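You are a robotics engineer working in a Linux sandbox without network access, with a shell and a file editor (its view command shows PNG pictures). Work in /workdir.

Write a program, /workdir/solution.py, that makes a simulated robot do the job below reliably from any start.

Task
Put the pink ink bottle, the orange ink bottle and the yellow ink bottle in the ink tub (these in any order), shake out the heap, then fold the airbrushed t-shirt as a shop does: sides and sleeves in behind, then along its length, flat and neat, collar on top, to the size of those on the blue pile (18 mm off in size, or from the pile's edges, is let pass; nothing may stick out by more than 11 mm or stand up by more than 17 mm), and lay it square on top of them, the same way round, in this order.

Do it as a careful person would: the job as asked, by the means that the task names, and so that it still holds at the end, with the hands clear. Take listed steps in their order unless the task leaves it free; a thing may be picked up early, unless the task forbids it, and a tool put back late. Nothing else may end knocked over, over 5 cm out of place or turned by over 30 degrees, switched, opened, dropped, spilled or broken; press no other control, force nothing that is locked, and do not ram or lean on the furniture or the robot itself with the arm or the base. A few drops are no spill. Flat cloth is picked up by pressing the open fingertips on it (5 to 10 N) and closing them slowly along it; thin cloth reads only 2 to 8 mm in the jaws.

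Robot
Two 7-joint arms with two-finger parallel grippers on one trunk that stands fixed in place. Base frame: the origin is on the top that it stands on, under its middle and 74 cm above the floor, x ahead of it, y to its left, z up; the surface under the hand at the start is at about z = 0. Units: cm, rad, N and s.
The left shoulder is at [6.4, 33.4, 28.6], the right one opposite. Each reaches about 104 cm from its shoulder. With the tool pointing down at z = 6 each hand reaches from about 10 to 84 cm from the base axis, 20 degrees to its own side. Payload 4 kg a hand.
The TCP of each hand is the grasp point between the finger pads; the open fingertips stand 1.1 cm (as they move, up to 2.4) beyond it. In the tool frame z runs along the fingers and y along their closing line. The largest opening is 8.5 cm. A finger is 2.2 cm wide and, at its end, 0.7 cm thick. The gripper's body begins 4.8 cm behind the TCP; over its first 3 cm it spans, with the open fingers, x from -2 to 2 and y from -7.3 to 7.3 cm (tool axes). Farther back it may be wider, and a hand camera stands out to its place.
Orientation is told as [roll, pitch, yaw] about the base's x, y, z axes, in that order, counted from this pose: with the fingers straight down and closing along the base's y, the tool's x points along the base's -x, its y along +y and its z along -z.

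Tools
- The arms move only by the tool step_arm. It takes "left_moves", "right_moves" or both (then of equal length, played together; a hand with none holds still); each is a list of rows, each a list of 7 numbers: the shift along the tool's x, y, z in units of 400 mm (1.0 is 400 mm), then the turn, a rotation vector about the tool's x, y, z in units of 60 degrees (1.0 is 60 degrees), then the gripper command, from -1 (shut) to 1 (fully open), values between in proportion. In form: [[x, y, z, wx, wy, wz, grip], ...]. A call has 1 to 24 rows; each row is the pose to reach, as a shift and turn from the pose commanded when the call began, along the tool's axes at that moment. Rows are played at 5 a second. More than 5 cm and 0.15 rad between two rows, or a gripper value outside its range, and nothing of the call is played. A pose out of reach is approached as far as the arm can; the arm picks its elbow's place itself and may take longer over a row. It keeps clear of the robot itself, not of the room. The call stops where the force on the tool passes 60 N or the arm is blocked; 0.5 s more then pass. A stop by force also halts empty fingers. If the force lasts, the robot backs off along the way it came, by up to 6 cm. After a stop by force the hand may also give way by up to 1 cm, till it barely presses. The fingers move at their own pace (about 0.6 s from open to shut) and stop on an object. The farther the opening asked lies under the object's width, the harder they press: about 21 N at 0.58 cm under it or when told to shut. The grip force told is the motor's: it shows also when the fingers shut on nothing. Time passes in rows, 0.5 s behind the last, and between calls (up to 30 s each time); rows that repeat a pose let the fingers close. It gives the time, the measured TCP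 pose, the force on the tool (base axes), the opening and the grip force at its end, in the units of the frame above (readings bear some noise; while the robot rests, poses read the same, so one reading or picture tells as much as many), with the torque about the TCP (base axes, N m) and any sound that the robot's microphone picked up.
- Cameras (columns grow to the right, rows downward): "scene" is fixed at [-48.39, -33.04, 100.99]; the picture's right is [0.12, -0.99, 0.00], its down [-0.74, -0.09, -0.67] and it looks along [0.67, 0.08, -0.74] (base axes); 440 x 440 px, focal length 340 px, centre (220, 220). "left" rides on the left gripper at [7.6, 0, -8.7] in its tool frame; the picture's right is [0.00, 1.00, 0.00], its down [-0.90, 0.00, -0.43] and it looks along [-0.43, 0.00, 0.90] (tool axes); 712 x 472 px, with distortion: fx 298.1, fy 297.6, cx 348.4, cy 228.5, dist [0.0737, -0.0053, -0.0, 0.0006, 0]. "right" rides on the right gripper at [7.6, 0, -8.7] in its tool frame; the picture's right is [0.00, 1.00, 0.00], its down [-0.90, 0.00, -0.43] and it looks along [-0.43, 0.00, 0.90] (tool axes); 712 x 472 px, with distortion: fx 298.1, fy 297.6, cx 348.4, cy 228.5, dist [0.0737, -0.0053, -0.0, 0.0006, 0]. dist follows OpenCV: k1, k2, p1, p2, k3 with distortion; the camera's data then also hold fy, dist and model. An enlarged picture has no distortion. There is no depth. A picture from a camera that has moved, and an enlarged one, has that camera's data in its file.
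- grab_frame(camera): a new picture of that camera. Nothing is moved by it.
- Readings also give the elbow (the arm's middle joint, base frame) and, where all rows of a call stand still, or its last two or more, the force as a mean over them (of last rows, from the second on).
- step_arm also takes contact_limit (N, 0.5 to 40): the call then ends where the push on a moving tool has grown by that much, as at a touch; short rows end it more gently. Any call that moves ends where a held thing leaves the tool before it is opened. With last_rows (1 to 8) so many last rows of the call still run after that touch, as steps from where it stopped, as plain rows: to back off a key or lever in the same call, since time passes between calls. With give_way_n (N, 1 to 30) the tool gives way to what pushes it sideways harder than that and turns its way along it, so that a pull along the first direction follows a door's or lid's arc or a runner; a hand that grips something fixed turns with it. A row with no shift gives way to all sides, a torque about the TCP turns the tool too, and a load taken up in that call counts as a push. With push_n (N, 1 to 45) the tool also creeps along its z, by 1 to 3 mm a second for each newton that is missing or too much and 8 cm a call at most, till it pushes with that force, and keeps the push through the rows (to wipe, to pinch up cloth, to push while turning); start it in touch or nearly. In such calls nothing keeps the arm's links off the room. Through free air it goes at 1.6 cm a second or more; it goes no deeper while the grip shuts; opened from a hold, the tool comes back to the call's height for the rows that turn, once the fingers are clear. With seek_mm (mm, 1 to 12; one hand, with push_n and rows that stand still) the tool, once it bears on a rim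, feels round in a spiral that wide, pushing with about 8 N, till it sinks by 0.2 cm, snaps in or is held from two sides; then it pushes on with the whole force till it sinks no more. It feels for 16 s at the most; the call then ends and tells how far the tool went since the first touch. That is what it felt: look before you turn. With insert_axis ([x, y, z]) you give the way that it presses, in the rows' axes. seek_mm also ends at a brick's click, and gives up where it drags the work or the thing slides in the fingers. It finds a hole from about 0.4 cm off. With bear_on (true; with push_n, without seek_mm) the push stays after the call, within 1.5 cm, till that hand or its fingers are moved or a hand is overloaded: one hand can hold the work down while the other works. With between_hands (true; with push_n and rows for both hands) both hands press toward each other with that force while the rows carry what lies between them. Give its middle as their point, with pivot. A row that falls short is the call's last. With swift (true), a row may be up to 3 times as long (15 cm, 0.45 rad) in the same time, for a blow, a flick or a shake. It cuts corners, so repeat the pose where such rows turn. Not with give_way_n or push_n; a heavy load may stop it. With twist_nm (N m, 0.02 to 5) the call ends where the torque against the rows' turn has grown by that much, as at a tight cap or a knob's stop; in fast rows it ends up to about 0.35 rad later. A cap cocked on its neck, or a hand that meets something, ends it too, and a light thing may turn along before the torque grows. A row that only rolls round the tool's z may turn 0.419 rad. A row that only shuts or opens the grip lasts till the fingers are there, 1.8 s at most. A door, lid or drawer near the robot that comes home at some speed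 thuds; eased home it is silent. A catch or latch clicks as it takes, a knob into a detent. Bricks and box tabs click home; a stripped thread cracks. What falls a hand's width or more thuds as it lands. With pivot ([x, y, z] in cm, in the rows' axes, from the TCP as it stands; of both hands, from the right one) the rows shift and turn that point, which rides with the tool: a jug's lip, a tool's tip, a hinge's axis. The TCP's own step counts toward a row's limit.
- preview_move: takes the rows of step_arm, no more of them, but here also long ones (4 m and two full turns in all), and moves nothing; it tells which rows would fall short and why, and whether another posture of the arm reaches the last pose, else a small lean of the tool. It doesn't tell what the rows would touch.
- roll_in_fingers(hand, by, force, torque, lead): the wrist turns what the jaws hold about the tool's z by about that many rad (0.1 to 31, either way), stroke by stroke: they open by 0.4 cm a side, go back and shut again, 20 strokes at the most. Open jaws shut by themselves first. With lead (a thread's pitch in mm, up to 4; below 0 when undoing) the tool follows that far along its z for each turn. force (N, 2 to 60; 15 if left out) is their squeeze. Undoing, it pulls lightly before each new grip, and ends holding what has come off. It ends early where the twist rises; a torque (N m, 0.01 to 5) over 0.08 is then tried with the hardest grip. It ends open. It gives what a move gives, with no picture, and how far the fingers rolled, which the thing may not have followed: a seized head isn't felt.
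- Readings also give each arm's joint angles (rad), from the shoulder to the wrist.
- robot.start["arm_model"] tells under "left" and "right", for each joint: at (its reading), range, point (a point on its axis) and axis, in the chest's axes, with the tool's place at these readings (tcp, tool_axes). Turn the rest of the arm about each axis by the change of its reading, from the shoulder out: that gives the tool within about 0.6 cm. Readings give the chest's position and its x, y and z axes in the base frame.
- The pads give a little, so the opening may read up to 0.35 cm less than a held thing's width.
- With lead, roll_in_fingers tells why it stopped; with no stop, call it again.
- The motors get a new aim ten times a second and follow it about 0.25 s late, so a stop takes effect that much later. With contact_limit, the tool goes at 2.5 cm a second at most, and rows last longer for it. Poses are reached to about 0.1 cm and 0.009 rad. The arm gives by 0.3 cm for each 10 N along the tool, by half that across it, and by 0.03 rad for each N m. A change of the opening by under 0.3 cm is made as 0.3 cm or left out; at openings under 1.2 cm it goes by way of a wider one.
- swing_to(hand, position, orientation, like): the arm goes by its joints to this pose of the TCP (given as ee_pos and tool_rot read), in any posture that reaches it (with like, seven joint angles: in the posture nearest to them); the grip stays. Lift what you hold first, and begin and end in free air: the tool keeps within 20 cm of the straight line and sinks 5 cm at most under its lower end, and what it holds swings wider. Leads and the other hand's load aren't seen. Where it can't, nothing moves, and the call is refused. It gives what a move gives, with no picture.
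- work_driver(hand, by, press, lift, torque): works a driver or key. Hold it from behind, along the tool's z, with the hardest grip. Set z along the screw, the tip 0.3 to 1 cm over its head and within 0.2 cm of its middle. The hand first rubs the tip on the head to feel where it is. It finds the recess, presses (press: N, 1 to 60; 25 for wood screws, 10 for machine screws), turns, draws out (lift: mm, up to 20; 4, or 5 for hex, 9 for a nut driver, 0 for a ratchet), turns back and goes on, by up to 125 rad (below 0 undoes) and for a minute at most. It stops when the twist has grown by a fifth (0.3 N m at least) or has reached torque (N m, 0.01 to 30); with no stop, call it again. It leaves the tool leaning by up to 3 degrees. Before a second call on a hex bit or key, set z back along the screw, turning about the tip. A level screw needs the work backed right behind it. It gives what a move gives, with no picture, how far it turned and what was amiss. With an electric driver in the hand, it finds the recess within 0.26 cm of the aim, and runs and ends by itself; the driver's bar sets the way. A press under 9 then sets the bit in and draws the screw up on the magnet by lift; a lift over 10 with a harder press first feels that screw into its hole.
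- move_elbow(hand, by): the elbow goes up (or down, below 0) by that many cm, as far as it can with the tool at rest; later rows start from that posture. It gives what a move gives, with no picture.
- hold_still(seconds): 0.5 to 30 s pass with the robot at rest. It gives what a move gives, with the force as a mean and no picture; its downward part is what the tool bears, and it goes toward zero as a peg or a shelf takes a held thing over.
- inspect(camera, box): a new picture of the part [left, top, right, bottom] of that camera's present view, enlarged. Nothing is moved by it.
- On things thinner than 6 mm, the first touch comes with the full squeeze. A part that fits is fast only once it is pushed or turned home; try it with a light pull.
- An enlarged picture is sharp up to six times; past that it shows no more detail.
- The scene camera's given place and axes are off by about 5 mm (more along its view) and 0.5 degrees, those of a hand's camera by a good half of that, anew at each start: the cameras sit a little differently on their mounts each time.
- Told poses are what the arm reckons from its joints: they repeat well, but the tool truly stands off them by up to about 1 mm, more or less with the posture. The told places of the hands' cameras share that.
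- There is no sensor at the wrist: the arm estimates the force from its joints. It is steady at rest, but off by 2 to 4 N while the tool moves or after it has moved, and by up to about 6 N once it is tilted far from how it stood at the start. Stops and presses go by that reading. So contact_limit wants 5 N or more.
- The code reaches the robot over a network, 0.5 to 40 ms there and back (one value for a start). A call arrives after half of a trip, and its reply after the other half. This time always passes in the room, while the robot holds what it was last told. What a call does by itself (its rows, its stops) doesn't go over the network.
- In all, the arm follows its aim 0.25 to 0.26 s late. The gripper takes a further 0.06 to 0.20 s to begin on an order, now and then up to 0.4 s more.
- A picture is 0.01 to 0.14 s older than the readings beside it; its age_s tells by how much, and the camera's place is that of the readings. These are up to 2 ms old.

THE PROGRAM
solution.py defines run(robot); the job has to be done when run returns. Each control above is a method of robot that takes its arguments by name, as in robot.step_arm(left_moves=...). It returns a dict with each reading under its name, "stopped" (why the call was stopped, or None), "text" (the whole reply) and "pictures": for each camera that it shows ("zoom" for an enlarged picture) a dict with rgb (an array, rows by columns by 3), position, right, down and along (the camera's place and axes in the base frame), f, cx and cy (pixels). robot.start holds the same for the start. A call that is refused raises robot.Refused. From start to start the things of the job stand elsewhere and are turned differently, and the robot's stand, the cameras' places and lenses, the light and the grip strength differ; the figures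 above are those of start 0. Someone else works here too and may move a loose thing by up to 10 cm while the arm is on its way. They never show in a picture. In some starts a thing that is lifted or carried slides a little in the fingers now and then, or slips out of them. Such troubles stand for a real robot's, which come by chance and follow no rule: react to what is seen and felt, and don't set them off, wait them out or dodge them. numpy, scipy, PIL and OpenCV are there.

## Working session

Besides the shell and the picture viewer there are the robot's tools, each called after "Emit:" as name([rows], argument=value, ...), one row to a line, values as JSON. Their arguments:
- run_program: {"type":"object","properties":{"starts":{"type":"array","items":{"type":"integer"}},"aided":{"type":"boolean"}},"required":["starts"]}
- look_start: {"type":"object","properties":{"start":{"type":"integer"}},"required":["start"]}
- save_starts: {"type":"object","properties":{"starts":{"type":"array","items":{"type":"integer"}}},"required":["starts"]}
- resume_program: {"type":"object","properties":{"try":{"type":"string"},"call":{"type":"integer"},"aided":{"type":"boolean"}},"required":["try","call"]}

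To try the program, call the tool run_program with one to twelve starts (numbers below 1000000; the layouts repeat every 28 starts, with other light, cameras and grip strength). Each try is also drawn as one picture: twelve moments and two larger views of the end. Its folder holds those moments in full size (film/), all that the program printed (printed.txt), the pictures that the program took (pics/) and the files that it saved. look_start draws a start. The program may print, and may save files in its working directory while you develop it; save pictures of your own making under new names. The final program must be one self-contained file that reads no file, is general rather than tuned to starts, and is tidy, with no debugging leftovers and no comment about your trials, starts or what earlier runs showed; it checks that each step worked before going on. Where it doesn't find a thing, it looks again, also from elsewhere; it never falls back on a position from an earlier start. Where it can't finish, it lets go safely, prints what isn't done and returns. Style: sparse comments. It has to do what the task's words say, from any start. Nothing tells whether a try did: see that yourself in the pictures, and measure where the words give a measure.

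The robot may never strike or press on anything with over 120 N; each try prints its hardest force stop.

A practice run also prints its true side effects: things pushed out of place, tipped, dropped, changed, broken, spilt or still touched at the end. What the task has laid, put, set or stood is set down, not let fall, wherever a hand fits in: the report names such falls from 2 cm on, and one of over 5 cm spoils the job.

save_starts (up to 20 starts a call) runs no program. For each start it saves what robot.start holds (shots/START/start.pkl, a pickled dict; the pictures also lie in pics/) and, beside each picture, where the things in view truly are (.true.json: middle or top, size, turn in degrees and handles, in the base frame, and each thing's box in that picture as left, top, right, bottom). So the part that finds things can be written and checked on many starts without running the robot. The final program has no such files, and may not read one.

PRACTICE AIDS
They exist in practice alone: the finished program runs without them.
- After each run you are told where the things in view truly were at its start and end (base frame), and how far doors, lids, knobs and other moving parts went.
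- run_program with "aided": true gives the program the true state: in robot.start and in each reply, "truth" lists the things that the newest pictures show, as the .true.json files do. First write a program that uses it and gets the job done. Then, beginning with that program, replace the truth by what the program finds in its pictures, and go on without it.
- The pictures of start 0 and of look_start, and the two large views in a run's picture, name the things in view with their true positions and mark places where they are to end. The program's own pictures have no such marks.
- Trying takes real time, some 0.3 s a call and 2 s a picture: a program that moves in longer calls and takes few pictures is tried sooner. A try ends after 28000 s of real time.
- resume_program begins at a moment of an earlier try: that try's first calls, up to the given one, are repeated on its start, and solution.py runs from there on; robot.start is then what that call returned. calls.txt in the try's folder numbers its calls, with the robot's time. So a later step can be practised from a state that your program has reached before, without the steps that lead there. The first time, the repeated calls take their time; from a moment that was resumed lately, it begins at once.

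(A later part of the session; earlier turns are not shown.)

```bash
cd /workdir; ls; wc -l src/*; cat dev/b.sh; cat dev/h0.py; cat dev/ed.py
```

```text
__pycache__
dev
pics
rooms
runs
shots
solution.py
src
start0
   336 src/p1_geom.py
   233 src/p2_vision.py
   330 src/p3_rig.py
   274 src/p4_things.py
   157 src/p5_shirt.py
   386 src/p6_plan.py
   347 src/p7_cloth.py
   474 src/p8_fold.py
  2537 total
#!/bin/bash
cd /workdir; dev/mk.sh "$1" $2 src/p[1-9]*.py dev/xlog.py dev/draw.py dev/h0.py ${3:-dev/e5.py}
import os, re
class TimeUp(BaseException): pass
K = int(re.search(r'start(\d+)', os.getcwd()).group(1)); NP = [0]; CUR = {}
def shirt_truth(rig):
    t = truth(rig, 'airbrushed t-shirt'); return t[0] if t else None
def save(name, im): NP[0] += 1; cv2.imwrite(f'x{NP[0]:02d}_{name}.png', im[..., ::-1])
def view_data(views):
    return [dict(rgb=v.rgb, position=v.position, right=v.axes[0], down=v.axes[1], along=v.axes[2], f=v.focal[0], fy=v.focal[1], cx=v.centre[0], cy=v.centre[1], dist=v.dist, hand=v.hand, hiders=v.hiders, colour=v.bench_colour) for v in views]
def flat(views, frame, name, text, z, size=(30, 18), cell=.1, boxes=(), extra=None):
    local = product(np.arange(size[0], -size[0], -cell), np.arange(size[1], -size[1], -cell)).reshape(int(round(2 * size[0] / cell)), -1, 2)
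    class G: xy = to_world(frame, local)
    M = Mosaic(G, views, z); im = np.stack([M(lambda w: w.rgb[..., k]) for k in range(3)], -1).astype(np.uint8).copy()
    for pts, col in boxes:
        for p in (size - to_local(frame, np.array(pts))) / cell: cv2.circle(im, (int(p[1]), int(p[0])), 2, col, -1)
    cv2.putText(im, f'{K} {name} {text}', (2, 14), 0, .45, (255, 255, 0), 1); save(name, im)
    dump(f'v{NP[0]:02d}', dict(frame=frame, views=view_data(views), extra=extra))
def zoom(f, xy, z, name, half=70):
    v = f.rig.view('scene'); uv = v.pixel(at_height(xy, z)); b = np.clip([uv[0] - half, uv[1] - half, uv[0] + half, uv[1] + half], 0, 439).astype(int).tolist()
    if b[2] - b[0] > 30 and b[3] - b[1] > 30: save(name, f.rig.call('inspect', camera='scene', box=b)['pictures']['zoom']['rgb'])
def note(*a):
    if a[0] == 'tick':
        if time.time() - T0 > LIMIT: raise TimeUp()
    elif a[0] == 'hang':
        if V.get('hang_pics'):
            s = a[1].rig.aim; zoom(a[1], middle(s), max(s['left'][2], s['right'][2]) / 2, 'hang', 75)
    elif a[0] == 'pinched':
        if V.get('hang_pics'): hand_pics(a[1], 'pinched')
    elif a[0] == 'measured':
        f, b = a[1:3]; t = shirt_truth(f.rig) or {}
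        say('## MEASURED', NCALL[0], *a[3:], 'true', t.get('size'), t.get('top_z'))
        flat([v for v in f.shirt.views if v.hand], b.frame, 'folded', f"{b.size.round(1)} top {t.get('top_z')}", f.shirt.z, (30, 18) if b.size[0] > 35 else (18, 18), boxes=[(b.corners(), (255, 0, 0))])
    elif a[0] == 'pile':
        f, pile, match, views = a[1:]; t = shirt_truth(f.rig) or {}; tp = truth(f.rig, 'folded t-shirt')
        say('## PILE', NCALL[0], pile.frame, pile.size, round(match, 2), [(x['centre'], x['yaw'], x.get('size')) for x in tp])
        on = t and pile.distance(np.array(t['centre'])) < 0
        if on: say('## PLACED top', t.get('top_z'), 'size', t.get('size'), 'corners', to_local(pile.frame, t['corners']).ravel(), 'own', to_local(pile.frame, t['own_corners'] + [t['neck']]).ravel(), [c[2] for c in t['own_corners'] + [t['neck']]])
        flat(views, pile.frame, 'pile', f"top {t.get('top_z') if on else ''}", pile.height - 1.6, (18, 18), boxes=[(pile.corners(), (255, 0, 0))] + ([(t['corners'], (255, 255, 0))] if on else []), extra=dict(shirt=t, pile=tp))
    else:
        say('##', f'R={time.time()-T0:.0f}', f'call {NCALL[0]}', *a)
_look = Handler.look
def _look2(self, near, z=.5):
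    _look(self, near, z); t = shirt_truth(self.rig); m = self.match
    say('## LOOK', NP[0] + 1, f'call {NCALL[0]} R={time.time()-T0:.0f} area {self.shirt.area:.0f} score {m.score:.0f} print {m.print_seen:.0f} frame', m.frame, {k: t.get(k) for k in ('own_corners', 'neck', 'lies_open', 'top_z', 'size')} if t else None)
    save('look', draw(self.shirt, m, t if t and 'own_corners' in t else None, f'{K}.{NP[0]+1} {self.shirt.area:.0f} s{m.score:.0f} p{m.print_seen:.0f} R{time.time()-T0:.0f}'))
    dump(f'x{NP[0]:02d}', dict(outline=self.shirt.outline, printed=self.shirt.printed, frame=m.frame, truth=t, call=NCALL[0]))
Handler.look = _look2
_print = print
def print(*a): say('## PRINT', f'call {NCALL[0]}', *a); _print(*(str(x)[:90] for x in a))
def save_room(room, name='room'):
    dump(name, {k: dict(v.__dict__) for k, v in dict(room.things, bench=room.bench).items()})
def resumed(robot, near=None, z=.5, path=None, quick=False):
    rig = Rig(robot); d = pickle.load(open(path or f'/workdir/rooms/{K % 28}.pkl', 'rb')); T = {}
    for k, v in d.items():
        o = (Block if 'frame' in v else Lump).__new__(Block if 'frame' in v else Lump); o.__dict__.update(v); T[k] = o
    b = T.pop('bench'); rig.room = room = Room(b, [np.sign(to_local(b.frame, T['heap'].xy)[1])]); room.things.update(T)
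    if not path:
        for i, k in zip(INKS, TUB_SPOTS): room.things[i] = standing(to_world(room.things['tub'].frame, k))
    see = Folder.see_pile
    if quick: Folder.see_pile = lambda s, *a: s.room.things['pile']
    f = Folder(rig); Folder.see_pile = see
    if near is not None: f.look(near, z)
    return f
def guarded(body):
    def run(robot):
        try: body(robot)
        except TimeUp: say('## TIME UP'); _print('time up')
        except Exception as e: say(traceback.format_exc()); _print('error', repr(e)[:150])
    return run
def stereo(f, frame, z, name, size=(16, 16)):
    rig = f.rig; best = None
    for hand in HANDS:
        az = azimuth(hand, frame[:2]); out, roll, up = product(np.arange(0, .9, .1), np.arange(-1.2, 1.3, .3), [24, 28, 32]).T
        s = state(np.zeros((len(out), 2)), 0., az + roll, out[:, None] * heading(az)); axes = tool_axes(s)
        look = axes @ unit(CAMERA_AXES[2] - .3 * CAMERA_AXES[1]); s[:, :3] = at_height(frame[:2], z) - up[:, None] * look - axes @ CAMERA_AT
        side = np.pad(4.5 * axes[:, :, 1], ((0, 0), (0, 4))); m = np.min([rig.room.margin(hand, s + k * side) for k in (-1, 1)], 0)
        sc = np.minimum(m, 3) - 6 * (1 + look[:, 2]) - .1 * up - 9 * (s[:, 2] < z + 8) - .01 * rig.effort(hand, s); i = sc.argmax()
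        if best is None or sc[i] > best[0]: best = sc[i], hand, s[i], side[i]
    _, hand, s, side = best; rig.travel(hand, s - side, sight=at_height(to_world(frame, 10 * product([-1, 0, 1], [-1, 0, 1])), z + 8)); views = []
    for k in (-1, 0, 1):
        if k > -1: rig.play(rig.script(hand).to({hand: s + k * side}).wait(1))
        views.append(rig.view(hand))
    t = shirt_truth(rig) or {}; flat([views[1], views[0], views[2]], frame, name, f"top {t.get('top_z')}", z, size)
def placed(f, pile):
    rig = f.rig; stereo(f, pile.frame, 6., 'end'); t = shirt_truth(rig) or {}
    say('## PLACED', NCALL[0], 'top', t.get('top_z'), 'corners', to_local(pile.frame, t['corners']).ravel(), 'own', to_local(pile.frame, t['own_corners'] + [t['neck']]).ravel(), [c[2] for c in t['own_corners'] + [t['neck']]], t['centre'][2], [(x['centre'], x['yaw']) for x in truth(rig, 'folded t-shirt')], pile.frame, pile.size)
    zoom(f, pile.xy, 5., 'side', 55)
def hand_pics(f, name):
    ims = [f.rig.view(h).rgb[130:400, 200:500] for h in HANDS]; save(name, np.hstack(ims))
def quick(robot, pile):
    Folder.plan_ahead = lambda s: None
    f = resumed(robot, quick=True); f.room.things['pile'] = f.reach.kept_free = f.work = f.home = pile; return f
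def sub(path, a, b, n=1):
    path='/workdir/'+path; s=open(path).read(); assert s.count(a)>=1, (path,a); s=s.replace(a,b) if n==0 else s.replace(a,b,n); open(path,'w').write(s)
def between(path, a, b, new):
    path='/workdir/'+path; s=open(path).read(); i=s.index(a); j=s.index(b,i) if b else len(s); open(path,'w').write(s[:i]+new+s[j:])
P1,P2,P3,P4,P5,P6,P7,P8=('src/'+f for f in ('p1_geom.py','p2_vision.py','p3_rig.py','p4_things.py','p5_shirt.py','p6_plan.py','p7_cloth.py','p8_fold.py'))
```

```bash
cd /workdir; cat src/p1*; cat src/p2*
```

```text
"""Tidy the ink bottles away, shake out the t-shirt, fold it and lay it on the pile.

Lengths are in cm, angles in rad, all in the base frame. A hand's state is the vector
[x, y, z, yaw, lean x, lean y, opening]: yaw is where the camera side faces, lean is
the tilt of the fingers from straight down.
"""
import itertools

import cv2
import numpy as np
from scipy import ndimage, optimize, sparse, spatial
from scipy.sparse.csgraph import dijkstra
from scipy.spatial.transform import Rotation

HANDS = ('left', 'right')
OTHER = {'left': 'right', 'right': 'left'}
SHOULDER = {'left': np.array([6., 33., 28.58]), 'right': np.array([6., -33., 28.58])}
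JOINT_SIGN = {'left': np.array([-1, 1, 1, 1, 1, 1, 1]), 'right': np.array([1, 1, -1, 1, -1, 1, -1])}
JOINT_RANGE = np.array([3., 2.17, 3., 2.53, 3., 2.04, 3.])
UPPER_ARM, FOREARM, WRIST_TO_TCP = 42.08, 31.43, 30.95
UPRIGHT = 12.5  # an elbow that stands nearer than this to straight over its shoulder swivels freely
OPEN = 8.5
CAMERA_AT = np.array([7.6, 0., -8.7])
CAMERA_AXES = np.array([[0., 1., 0.], [-.903, 0., -.43], [-.43, 0., .903]])
MAST = np.array([[-.5 - .266 * (z - 12), 0., z, 2.8] for z in range(12, 80, 5)] + [[-14., 0., 88., 11.]])


class Failed(Exception):
    """A step that cannot be completed."""


class GiveUp(Exception):
    """The job cannot be finished."""


class Missed(Failed):
    """A step that left the shirt much as it was, and can be tried again after a look."""


class Slipped(Failed):
    """A hand has lost what it held."""


# ---------------------------------------------------------------- geometry

def norm(v):
    return np.linalg.norm(v, axis=-1)


def unit(v):
    v = np.asarray(v, float)
    return v / (norm(v)[..., None] + 1e-9)


def wrap(a):
    return (a + np.pi) % (2 * np.pi) - np.pi


def heading(a):
    return np.stack([np.cos(a), np.sin(a)], -1)


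def angle(v):
    v = np.asarray(v)
    return np.arctan2(v[..., 1], v[..., 0])


def perp(v):
    v = np.asarray(v)
    return np.stack([-v[..., 1], v[..., 0]], -1)


def at_height(xy, z):
    xy = np.asarray(xy, float)[..., :2]
    return np.concatenate([xy, np.broadcast_to(z, xy.shape[:-1])[..., None]], -1)


def product(*ranges):
    return np.stack(np.meshgrid(*ranges, indexing='ij'), -1).reshape(-1, len(ranges)).astype(float)


def to_world(frame, local):
    """Points given in a frame [x, y, angle], in the base frame."""
    frame, local = np.asarray(frame, float), np.asarray(local, float)
    e = heading(frame[..., 2])
    return frame[..., :2] + local[..., :1] * e + local[..., 1:2] * perp(e)


def to_local(frame, points):
    frame = np.asarray(frame, float)
    e, d = heading(frame[..., 2]), np.asarray(points, float)[..., :2] - frame[..., :2]
    return np.stack([(d * e).sum(-1), (d * perp(e)).sum(-1)], -1)


def shifted(frame, local, turn=0.):
    """The frame whose origin is a point of this frame, turned that much further."""
    return at_height(to_world(frame, local), np.asarray(frame)[..., 2] + turn)


def rot(x, y, z):
    v = np.stack(np.broadcast_arrays(x, y, z), -1).astype(float)
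    return Rotation.from_rotvec(v.reshape(-1, 3)).as_matrix().reshape(v.shape[:-1] + (3, 3))


def state(xy, z, yaw, lean=(0., 0.), opening=OPEN):
    xy, lean = np.asarray(xy, float), np.asarray(lean, float)
    return np.stack(np.broadcast_arrays(xy[..., 0], xy[..., 1], z, yaw, lean[..., 0], lean[..., 1], opening),
                    -1).astype(float)


def changed(s, shift=(0., 0., 0.), z=None, opening=None):
    s = np.array(s, float)
    s[..., :len(shift)] += shift
    if z is not None:
        s[..., 2] = z
    if opening is not None:
        s[..., 6] = opening
    return s


def tool_axes(s):
    return rot(s[..., 5], -s[..., 4], 0) @ rot(0, 0, s[..., 3]) * [1, -1, -1]


def azimuth(hand, xy):
    return angle(np.asarray(xy)[..., :2] - SHOULDER[hand][:2])


def tip_length(opening):
    """How far the fingertips stand beyond the TCP."""
    return 2.4 - 1.3 * (np.maximum(np.asarray(opening) - 1., 0) / 7.5) ** 2.15


def tips_of(s):
    """The place on the bench under the shut fingertips."""
    return s[..., :2] + tip_length(0.) * np.sinc(norm(s[..., 4:6]) / np.pi)[..., None] * s[..., 4:6]


# ---------------------------------------------------------------- the arms and the room

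HAND_BALLS = np.array([  # x, y, share of the opening added to y, z, radius (tool frame)
    [0, 0, 0, -31, 6.], [0, 0, 0, -24, 4.9], [0, 0, 0, -18, 4.7], [0, 0, 0, -12, 4.2], [0, 0, 0, -8.5, 3.6],
    [5.5, 3, 0, -17, 2.4], [5.5, -3, 0, -17, 2.4], [7.4, 0, 0, -10, 2.8],
    [0, 3.6, .18, -7, 2.2], [0, -3.6, -.18, -7, 2.2], [0, 1.3, .5, -3, 1.4], [0, -1.3, -.5, -3, 1.4],
    [0, .4, .5, .3, 1.], [0, -.4, -.5, .3, 1.]])
BALL_RADII = np.r_[7.5, 7., 7., 7., 7.8, 6., 5.5, 5.5, HAND_BALLS[:, 4]]


def arm_balls(hand, s, elbow):
    """The centres of the balls that fill the arm."""
    shoulder, axes = SHOULDER[hand], tool_axes(s)
    wrist = s[..., :3] - WRIST_TO_TCP * axes[..., 2]
    local = np.stack(np.broadcast_arrays(HAND_BALLS[:, 0], HAND_BALLS[:, 1] + HAND_BALLS[:, 2] * s[..., 6:],
                                         HAND_BALLS[:, 3]), -1)
    return np.concatenate([
        shoulder + (elbow - shoulder)[..., None, :] * np.linspace(0, 1, 5)[:, None],
        elbow[..., None, :] + (wrist - elbow)[..., None, :] * np.array([.25, .5, .75])[:, None],
        s[..., None, :3] + local @ np.swapaxes(axes, -1, -2)], -2)


def posture(hand, s):
    """The joint angles and balls of the arm with its elbow up, and the slack to its limits."""
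    axes = tool_axes(s)
    v = s[..., :3] - WRIST_TO_TCP * axes[..., 2] - SHOULDER[hand]
    reach, q1 = norm(v), angle(v)
    q4 = np.arccos(np.clip((reach ** 2 - UPPER_ARM ** 2 - FOREARM ** 2) / (2 * UPPER_ARM * FOREARM), -1, 1))
    q2 = np.arctan2(norm(v[..., :2]), v[..., 2]) - np.arctan2(FOREARM * np.sin(q4), UPPER_ARM + FOREARM * np.cos(q4))
    m = rot(0, -q2 - q4, 0) @ rot(0, 0, -q1) @ axes
    side = np.where(m[..., 0, 2] < 0, -1, 1)
    q5, q6 = angle(side[..., None] * m[..., :2, 2]), side * np.arccos(np.clip(m[..., 2, 2], -1, 1))
    q7 = np.arctan2(-side * m[..., 2, 1], side * m[..., 2, 0])
    elbow = SHOULDER[hand] + UPPER_ARM * at_height(heading(q1) * np.sin(q2)[..., None], np.cos(q2))
    twist = np.where(np.abs(q6) < .5, np.abs(wrap(q5 + q7)) + .3, np.abs(q7))
    joints = np.min([2.7 - np.abs(q1), 2.1 - q2, 2. - np.abs(q6), 2.85 - twist, 3.3 - np.abs(s[..., 3] - q1)], 0)
    slack = np.min([1.5 * (72.8 - reach), 1.5 * (reach - 25.), norm(v[..., :2]) - 12., 25 * joints], 0)
    return np.stack([q1, q2, 0 * q1, q4, q5, q6, q7], -1) * JOINT_SIGN[hand], arm_balls(hand, s, elbow), slack


def follow(hand, joints, rows):
    """The balls and the slack along the rows, for an arm that moves its joints as little as it can."""
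    q, elbows, slack = np.array(joints) * JOINT_SIGN[hand], [], []
    for place, goal in zip(rows[:, :3] - SHOULDER[hand], tool_axes(rows) * [-1, -1, 1]):
        for share in (1 / 4, 1 / 3, 1 / 2, 1.):
            axes, points, spins = np.eye(3), [np.zeros(3)], []
            for i, length in enumerate((0, 0, UPPER_ARM, 0, FOREARM, 0, WRIST_TO_TCP)):
                c, s = np.cos(q[i]), np.sin(q[i])
                spins.append(axes[:, 2 - i % 2])
                axes = axes @ ([[c, 0, s], [0, 1, 0], [-s, 0, c]] if i % 2 else [[c, -s, 0], [s, c, 0], [0, 0, 1]])
                points.append(points[-1] + length * axes[:, 2])
            jacobian = np.hstack([np.cross(spins, points[-1] - points[:-1]) / 100, spins]).T
            turn = goal @ axes.T
            error = np.r_[(place - points[-1]) / 100, (turn - turn.T)[[2, 0, 1], [1, 2, 0]] / 2]
            q = q + share * jacobian.T @ np.linalg.solve(jacobian @ jacobian.T + 1e-5 * np.eye(6), error)
        elbows.append(SHOULDER[hand] + points[3])
        slack.append(25 * (JOINT_RANGE - np.abs(q)).min())
    return arm_balls(hand, rows, np.array(elbows)), np.array(slack)


def arm_gap(balls, other):
    gap = norm(balls[..., :, None, :] - other[..., None, :, :]) - BALL_RADII[:, None] - BALL_RADII
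    return gap.min((-1, -2)) - 2.5


class Block:
    """An upright prism on the bench: a rectangle with rounded corners, and a height."""

    def __init__(self, frame, size, height, radius=0.):
        self.frame, self.size = np.array(frame, float), np.array(size, float)
        self.height, self.radius = height, radius

    @property
    def xy(self):
        return self.frame[:2]

    def distance(self, xy):
        d = np.abs(to_local(self.frame, xy)) - self.size / 2
        return norm(np.maximum(d, 0)) + np.minimum(d.max(-1), 0) - self.radius

    def corners(self):
        return to_world(self.frame, np.array([[1, 1], [-1, 1], [-1, -1], [1, -1]]) * (self.size / 2 + self.radius))

    def rim(self):
        """Points all round it, in its own frame."""
        points = product(*(np.linspace(-half, half, 2 + int(half / 3)) for half in self.size / 2))
        return points[(np.abs(points) > self.size / 2 - .1).any(1)]

    def at(self, frame):
        return Block(frame, self.size, self.height, self.radius)


class Lump:
    """An upright prism round some points of the bench."""
    NORMALS = heading(np.arange(16) * np.pi / 8)

    def __init__(self, points, height):
        self.xy, self.reach, self.height = points.mean(0), (points @ self.NORMALS.T).max(0), height

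    def distance(self, xy):
        return (np.asarray(xy)[..., :2] @ self.NORMALS.T - self.reach).max(-1)


class Room:
    """The bench, the walls along it and whatever stands on it."""

    def __init__(self, bench, walls):
        self.bench, self.walls = bench, walls
        self.things = {'mast': Block([-2, 0, 0], [12, 2], 12.5, 3.5)}
        for hand in HANDS:
            self.things[hand] = Block([*SHOULDER[hand][:2], 0], [0, 0], 28., 5.2)

    def wall_gap(self, xy):
        across = to_local(self.bench.frame, xy)[..., 1]
        return np.min([self.bench.size[1] / 2 - side * across for side in self.walls], 0)

    def free(self, xy, overhang=0., ignore=()):
        """How far a point on the bench is from everything that cloth should not lie on."""
        gaps = [thing.distance(xy) for name, thing in self.things.items() if name not in ignore]
        return np.min(gaps + [self.wall_gap(xy), overhang - self.bench.distance(xy)], 0)

    def clearance(self, hand, balls, ignore=()):
        """The gap between an arm and the room; near the bench and low things less of it is needed."""
        far, radii = balls[..., 3:, :], BALL_RADII[3:]
        elbow = balls[..., 4, :]
        swivel = .4 * np.maximum(UPRIGHT - norm(elbow[..., :2] - SHOULDER[hand][:2]), 0)
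        gaps = [(self.wall_gap(far) - radii).min(-1) - .7, self.wall_gap(elbow) - BALL_RADII[4] - .7 - swivel,
                3 * (balls[..., :-4, 2] - BALL_RADII[:-4]).min(-1)]
        for name, thing in self.things.items():
            if name not in ignore:
                side, above = thing.distance(far[..., 2:, :]), far[..., 2:, 2] - thing.height
                gap = (np.hypot(np.maximum(side, 0), np.maximum(above, 0)) - radii[2:]).min(-1)
                gaps.append(gap - 1. if thing.height > 12 else 2 * gap)
        up = unit(MAST[-2, :3] - MAST[0, :3])
        nearest = MAST[0, :3] + np.clip((far - MAST[0, :3]) @ up, 0, 70)[..., None] * up
        mast = np.minimum(norm(far - nearest) - MAST[0, 3], norm(far - MAST[-1, :3]) - MAST[-1, 3])
        gaps += [(mast - radii).min(-1) - 1.5, (norm(far - SHOULDER[OTHER[hand]]) - radii).min(-1) - 9.]
        return np.min(gaps, 0)

    def margin(self, hand, s, other=None, ignore=()):
        """The least of the arm's slack to its limits and its clearance from the room and the other arm's balls."""
        _, balls, slack = posture(hand, s)
        margin = np.minimum(slack, self.clearance(hand, balls, ignore))
        return margin if other is None else np.minimum(margin, arm_gap(balls, other))


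def subdivide(keys, step=4.6, turn=.135):
    """Rows that lead through the key states of one or both hands, in step with each other."""
    keys = {hand: np.asarray(k, float) for hand, k in keys.items()}
    counts = 1
    for k in keys.values():
        turns = Rotation.from_matrix(tool_axes(k[:-1] + .01 * np.diff(k, axis=0)) @ np.swapaxes(tool_axes(k[:-1]), 1, 2))
        needed = np.maximum(norm(np.diff(k[:, :3], axis=0)) / step, 100 * turns.magnitude() / turn)
        counts = np.maximum(counts, np.ceil(needed - 1e-6).astype(int))
    return {hand: np.concatenate([np.linspace(a, b, n + 1)[1:] for a, b, n in zip(k, k[1:], counts)])
            for hand, k in keys.items()}


def arc(hand, a, b, radius=None, n=7):
    """Key states from a to b that swing round the shoulder."""
    centre, t = SHOULDER[hand][:2], np.linspace(0, 1, n)
    az = np.linspace(azimuth(hand, a), azimuth(hand, b), n)
    r = np.linspace(norm(a[:2] - centre), norm(b[:2] - centre), n)
    if radius is not None:
        r += (radius - r) * np.minimum(1, 3 * np.minimum(t, 1 - t))
    keys = np.linspace(a, b, n)
    keys[:, :2] = centre + r[:, None] * heading(az)
    lean = np.linspace(to_local([0, 0, az[0]], a[4:6]), to_local([0, 0, az[-1]], b[4:6]), n)
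    keys[:, 4:6] = lean[:, :1] * heading(az) + lean[:, 1:] * perp(heading(az))
    return keys


LEANS = product(np.arange(-.45, 1.55, .15), [-.5, -.25, 0., .25, .5])


def fit_leans(room, hand, keys, fixed=(0,), other=None, ignore=(), wish=0.):
    """The keys with smooth leans, as near the wished ones as keeps the arm clear and in reach, and their cost."""
    keys = np.asarray(keys, float)
    out = heading(azimuth(hand, keys))[:, None]
    options = np.repeat(keys[:, None], len(LEANS), 1)
    wish = np.broadcast_to(wish, (len(keys), 2))[:, None]
    options[..., 4:6] = wish + LEANS[:, :1] * out + LEANS[:, 1:] * perp(out)
    options[..., :2] += tips_of(keys)[:, None] - tips_of(options)
    for i in fixed:
        options[i] = keys[i]
    margin = room.margin(hand, options, None if other is None else other[..., None, :, :], ignore)
    cost = norm(options[..., 4:6] - wish) ** 2 + .12 * np.maximum(5 - margin, 0) ** 2
    total, links = cost[0], []
    for i in range(1, len(keys)):
        length = max(norm(keys[i, :3] - keys[i - 1, :3]), 1.)
        step = total[:, None] + 40 / length * norm(options[i - 1, :, None, 4:6] - options[i, None, :, 4:6]) ** 2
        links.append(step.argmin(0))
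        total = step.min(0) + cost[i]
    chosen = [total.argmin()]
    for link in links[::-1]:
        chosen.append(link[chosen[-1]])
    return options[np.arange(len(keys)), chosen[::-1]], total.min()


# ---------------------------------------------------------------- pictures

INKS = {'pink': (175, 228), 'orange': (250, 295), 'yellow': (295, 328)}  # hue, degrees


class View:
    """A picture with its camera; colours are told relative to the green of the bench."""

    def __init__(self, picture, hand=None, bench_colour=None):
        self.rgb = np.asarray(picture['rgb'])
        self.position = np.array(picture['position'], float)
        self.axes = np.array([picture[k] for k in ('right', 'down', 'along')], float)
        self.focal = np.array([picture['f'], picture.get('fy') or picture['f']])
        self.centre = np.array([picture['cx'], picture['cy']])
        self.dist = np.zeros(5) if picture.get('dist') is None else np.array(picture['dist'], float)
        self.hand, self.post, self.hiders = hand, None, np.zeros((0, 4))
        smooth = cv2.GaussianBlur(self.rgb.astype(np.float32), (0, 0), .8)
        red, green, blue = np.moveaxis(smooth, -1, 0)
        clipped = (blue > 247) & (blue > green - 5) & (green > red + 30)
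        blue[clipped] = np.maximum(blue, 1.85 * green - .85 * red)[clipped]
        log = np.log(smooth + 6)
        self.light = log.mean(-1)
        colour = np.stack([2 * log[..., 1] - log[..., 0] - log[..., 2], log[..., 2] - log[..., 0]], -1)
        self.bench_colour = self._bench_colour(colour, bench_colour)
        self.green, self.blue = np.moveaxis(colour - self.bench_colour, -1, 0)

    def _bench_colour(self, colour, known):
        colour = colour[::3, ::3][self.light[::3, ::3] > 3.9]
        estimate = known
        if known is None:
            greenish = colour[(colour[:, 0] > .24) & (np.abs(colour[:, 1] - .08) < .28)]
            estimate = np.median(greenish, 0) if len(greenish) > 300 else np.array([.37, .08])
        for _ in range(3):
            near = colour[norm(colour - estimate) < .11]
            if len(near) > 800:
                estimate = np.median(near, 0)
        return estimate

    def pixel(self, points):
        d = (np.asarray(points, float) - self.position) @ self.axes.T
        xy = d[..., :2] / np.maximum(d[..., 2:], 1e-3)
        r2 = np.minimum((xy ** 2).sum(-1, keepdims=True), 4)
        xy = xy * (1 + self.dist[0] * r2 + self.dist[1] * r2 ** 2)
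        return np.clip(xy * self.focal + self.centre, -9999, 9999)

    def ray(self, pixels):
        seen = (np.asarray(pixels, float) - self.centre) / self.focal
        xy = seen
        for _ in range(8):
            r2 = (xy ** 2).sum(-1, keepdims=True)
            xy = seen / (1 + self.dist[0] * r2 + self.dist[1] * r2 ** 2)
        return unit(at_height(xy, 1.) @ self.axes)

    def ground(self, pixels, z=0.):
        ray = self.ray(pixels)
        return self.position[:2] + ray[..., :2] * (z - self.position[2]) / np.minimum(ray[..., 2:], -1e-3)

    def sample(self, layer, points):
        uv = self.pixel(points)
        return ndimage.map_coordinates(np.asarray(layer, np.float32), [uv[..., 1], uv[..., 0]], order=1)

    def sees(self, points):
        points = np.asarray(points, float)
        uv = self.pixel(points)
        seen = ((uv >= 1) & (uv <= np.array(self.rgb.shape[1::-1]) - 2)).all(-1)
        d = points[seen] - self.position
        clear = past_fingers(d @ self.axes.T) if self.hand else np.ones(len(d), bool)
        length, rays = norm(d), unit(d)
        for *centre, radius in self.hiders:
            offset = np.array(centre) - self.position
            along = rays @ offset
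            nearest = np.clip(along, 0, length)
            clear &= offset @ offset - nearest * (2 * along - nearest) > radius ** 2
        seen[seen] = clear
        return seen

    def behind(self, block, xy):
        """Whether the block stands on these points of the bench or hides them."""
        rise = np.linspace(0, block.height, 5 if block.height > 6 else 3) / self.position[2]
        return np.min([block.distance(xy + share * (self.position[:2] - xy)) for share in rise], 0) < .4

    def bench(self):
        return (np.abs(self.green) < .15) & (np.abs(self.blue) < .15)

    def shirt_blue(self):
        """From 0 on the bench to 1 on the shirts."""
        return np.clip((self.blue - .6 * self.green) / .42, 0, 1)

    def grey(self):
        return (np.abs(self.green + .35) < .19) & (np.abs(self.blue + .05) < .2)

    def inked(self, ink=None):
        """Where the picture is strongly pink, orange or yellow, or has one of these inks' hue."""
        green, blue = self.green + .35, self.blue + .09
        if ink is None:
            return (np.hypot(green, blue) > .55) & (blue < -.1) & (blue < -.8 * green)
        hue = np.degrees(np.arctan2(blue, green)) % 360
        return (np.hypot(green, blue) > .85) & (hue > INKS[ink][0]) & (hue < INKS[ink][1])

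    def shirt(self):
        return np.maximum(self.shirt_blue(), self.inked())


def past_fingers(d):
    """Whether directions in a hand camera's axes pass the open gripper."""
    x, y = np.abs(d[..., 0]) / np.maximum(d[..., 2], 1e-3), d[..., 1] / np.maximum(d[..., 2], 1e-3)
    return (d[..., 2] > 0) & ((y < .12) | ((x < .29) & (y < .55)) | ((x > .7) & (y < .36)))


class Grid:
    """A top-down raster of part of the bench."""

    def __init__(self, points, border, cell):
        points = np.asarray(points, float).reshape(-1, 2)
        self.origin, self.cell = points.min(0) - border, cell
        rows, columns = np.ceil((np.ptp(points, axis=0) + 2 * border) / cell).astype(int)
        self.xy = self.origin + cell * product(range(rows), range(columns)).reshape(rows, columns, 2)

    def sample(self, layer, xy, outside=0.):
        index = (np.asarray(xy, float)[..., :2] - self.origin) / self.cell
        flat = index.reshape(-1, 2).T
        return ndimage.map_coordinates(np.asarray(layer, np.float32), flat, order=1, cval=outside).reshape(index.shape[:-1])

    def disc(self, radius):
        size = 2 * int(round(radius / self.cell)) + 1
        return cv2.getStructuringElement(cv2.MORPH_ELLIPSE, (size, size))

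    def opened(self, mask, radius):
        return cv2.morphologyEx(mask.astype(np.uint8), cv2.MORPH_OPEN, self.disc(radius)) > 0

    def closed(self, mask, radius):
        return cv2.morphologyEx(mask.astype(np.uint8), cv2.MORPH_CLOSE, self.disc(radius)) > 0

    def parts(self, mask, least):
        """The connected parts of at least that area, largest first."""
        labels, _ = ndimage.label(mask)
        areas = np.bincount(labels.ravel())[1:] * self.cell ** 2
        return [labels == i + 1 for i in np.argsort(-areas) if areas[i] >= least]

    def area(self, mask):
        return mask.sum() * self.cell ** 2

    def outline(self, mask):
        contours, _ = cv2.findContours(mask.astype(np.uint8), cv2.RETR_EXTERNAL, cv2.CHAIN_APPROX_NONE)
        return self.origin + self.cell * max(contours, key=len)[:, 0, ::-1]

    def depth(self, mask):
        """Signed distance from the mask's edge, positive inside."""
        return self.cell * (ndimage.distance_transform_edt(mask) - ndimage.distance_transform_edt(~mask) + .5 - mask)


class Mosaic:
    """Views laid over a grid at height z; steep and near views count most, and blocks hide what is behind them."""

    def __init__(self, grid, views, z=0., blocks=()):
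        points = at_height(grid.xy, z)
        self.parts, total = [], np.zeros(points.shape[:2])
        for view in views:
            seen = view.sees(points)
            for block in blocks:
                near = seen & (block.distance(grid.xy) < 1 + block.height * norm(view.position - points) / view.position[2])
                seen[near] = ~view.behind(block, grid.xy[near])
            d = view.position - points[seen]
            weight = (view.focal[0] / 5 / norm(d) * (d[:, 2] / norm(d)) ** 2) ** 4
            self.parts.append((view, seen, view.pixel(points[seen]).T[::-1], weight))
            total[seen] += weight
        self.seen, self.total = total > 0, np.maximum(total, 1e-12)

    def __call__(self, layer_of):
        merged = np.zeros_like(self.total)
        for view, seen, pixels, weight in self.parts:
            merged[seen] += weight * ndimage.map_coordinates(np.asarray(layer_of(view), np.float32), pixels, order=1)
        return merged / self.total


def block_round(points, height):
    """The smallest rectangle round the points, its first axis the longer one."""
    centre, size, turn = cv2.minAreaRect(np.asarray(points, np.float32))
    if size[0] < size[1]:
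        size, turn = size[::-1], turn + 90
    return Block([*centre, np.radians(turn)], size, height)


def find_bench(views):
    """The bench's top, and the long sides of it that may have a wall (a wall shades the top beside it)."""
    grid = Grid([[-110, -130], [130, 130]], 0, .5)
    parts = grid.parts(grid.opened(Mosaic(grid, views)(View.bench) > .5, 1.5), 300)
    if not parts:
        raise Failed('the bench is not in sight')
    bench = block_round(np.concatenate([grid.outline(part) for part in parts]), 0.)
    half, shade = bench.size / 2, {}
    for side in (-1, 1):
        along = np.arange(5 - half[0], half[0] - 5)
        rim, inner = (at_height(to_world(bench.frame, product(along, [side * (half[1] - inset)])), 0.) for inset in (2, 16))
        darker = []
        for view in views:
            good = np.all([view.sees(p) & (view.sample(view.bench(), p) > .5) for p in (rim, inner)], 0)
            darker.extend((view.sample(view.light, inner) - view.sample(view.light, rim))[good])
        shade[side] = np.median(darker) if len(darker) > 10 else 0.
        if any(side * to_local(bench.frame, view.position)[1] > half[1] + 2 for view in views):
            shade[side] = -1.
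    return bench, [side for side in shade if shade[side] > shade[-side] - .05]



def fit_rectangle(grid, evidence, size, height, free_size=False):
    """The rectangle that best parts the evidence (1 thing, -1 not, 0 unseen), and how well it does."""
    def weights(distance):
        return np.where(distance < -2, .3, -np.tanh(distance / .25) * (distance < 2))

    evidence, best = evidence.astype(np.float32), None
    patch = Grid([[0, 0]], grid.cell * np.ceil((norm(size) / 2 + 2) / grid.cell), grid.cell)
    for turn in np.arange(24) * np.pi / 24:
        kernel = weights(Block([0, 0, turn], size, 0).distance(patch.xy)).astype(np.float32)
        score = cv2.filter2D(evidence, -1, kernel, borderType=cv2.BORDER_CONSTANT)
        if best is None or score.max() > best[0]:
            best = score.max(), [*grid.xy.reshape(-1, 2)[score.argmax()], turn]
    near = Block(best[1], size, 0).distance(grid.xy) < 5
    xy, evidence = grid.xy[near], evidence[near]

    def block(p):
        return Block(best[1] + p[:3] * [1, 1, .1], size + (p[3:] if free_size else 0), height)

    def misfit(p):
        w = weights(block(p).distance(xy))
        return -(w @ evidence) / np.abs(w).sum()

    count = 5 if free_size else 3
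    simplex = np.vstack([np.zeros(count), .6 * np.eye(count)])
    fit = optimize.minimize(misfit, simplex[0], method='Nelder-Mead',
                            options={'initial_simplex': simplex, 'xatol': .04, 'fatol': 1e-3})
    return block(fit.x), -fit.fun
```

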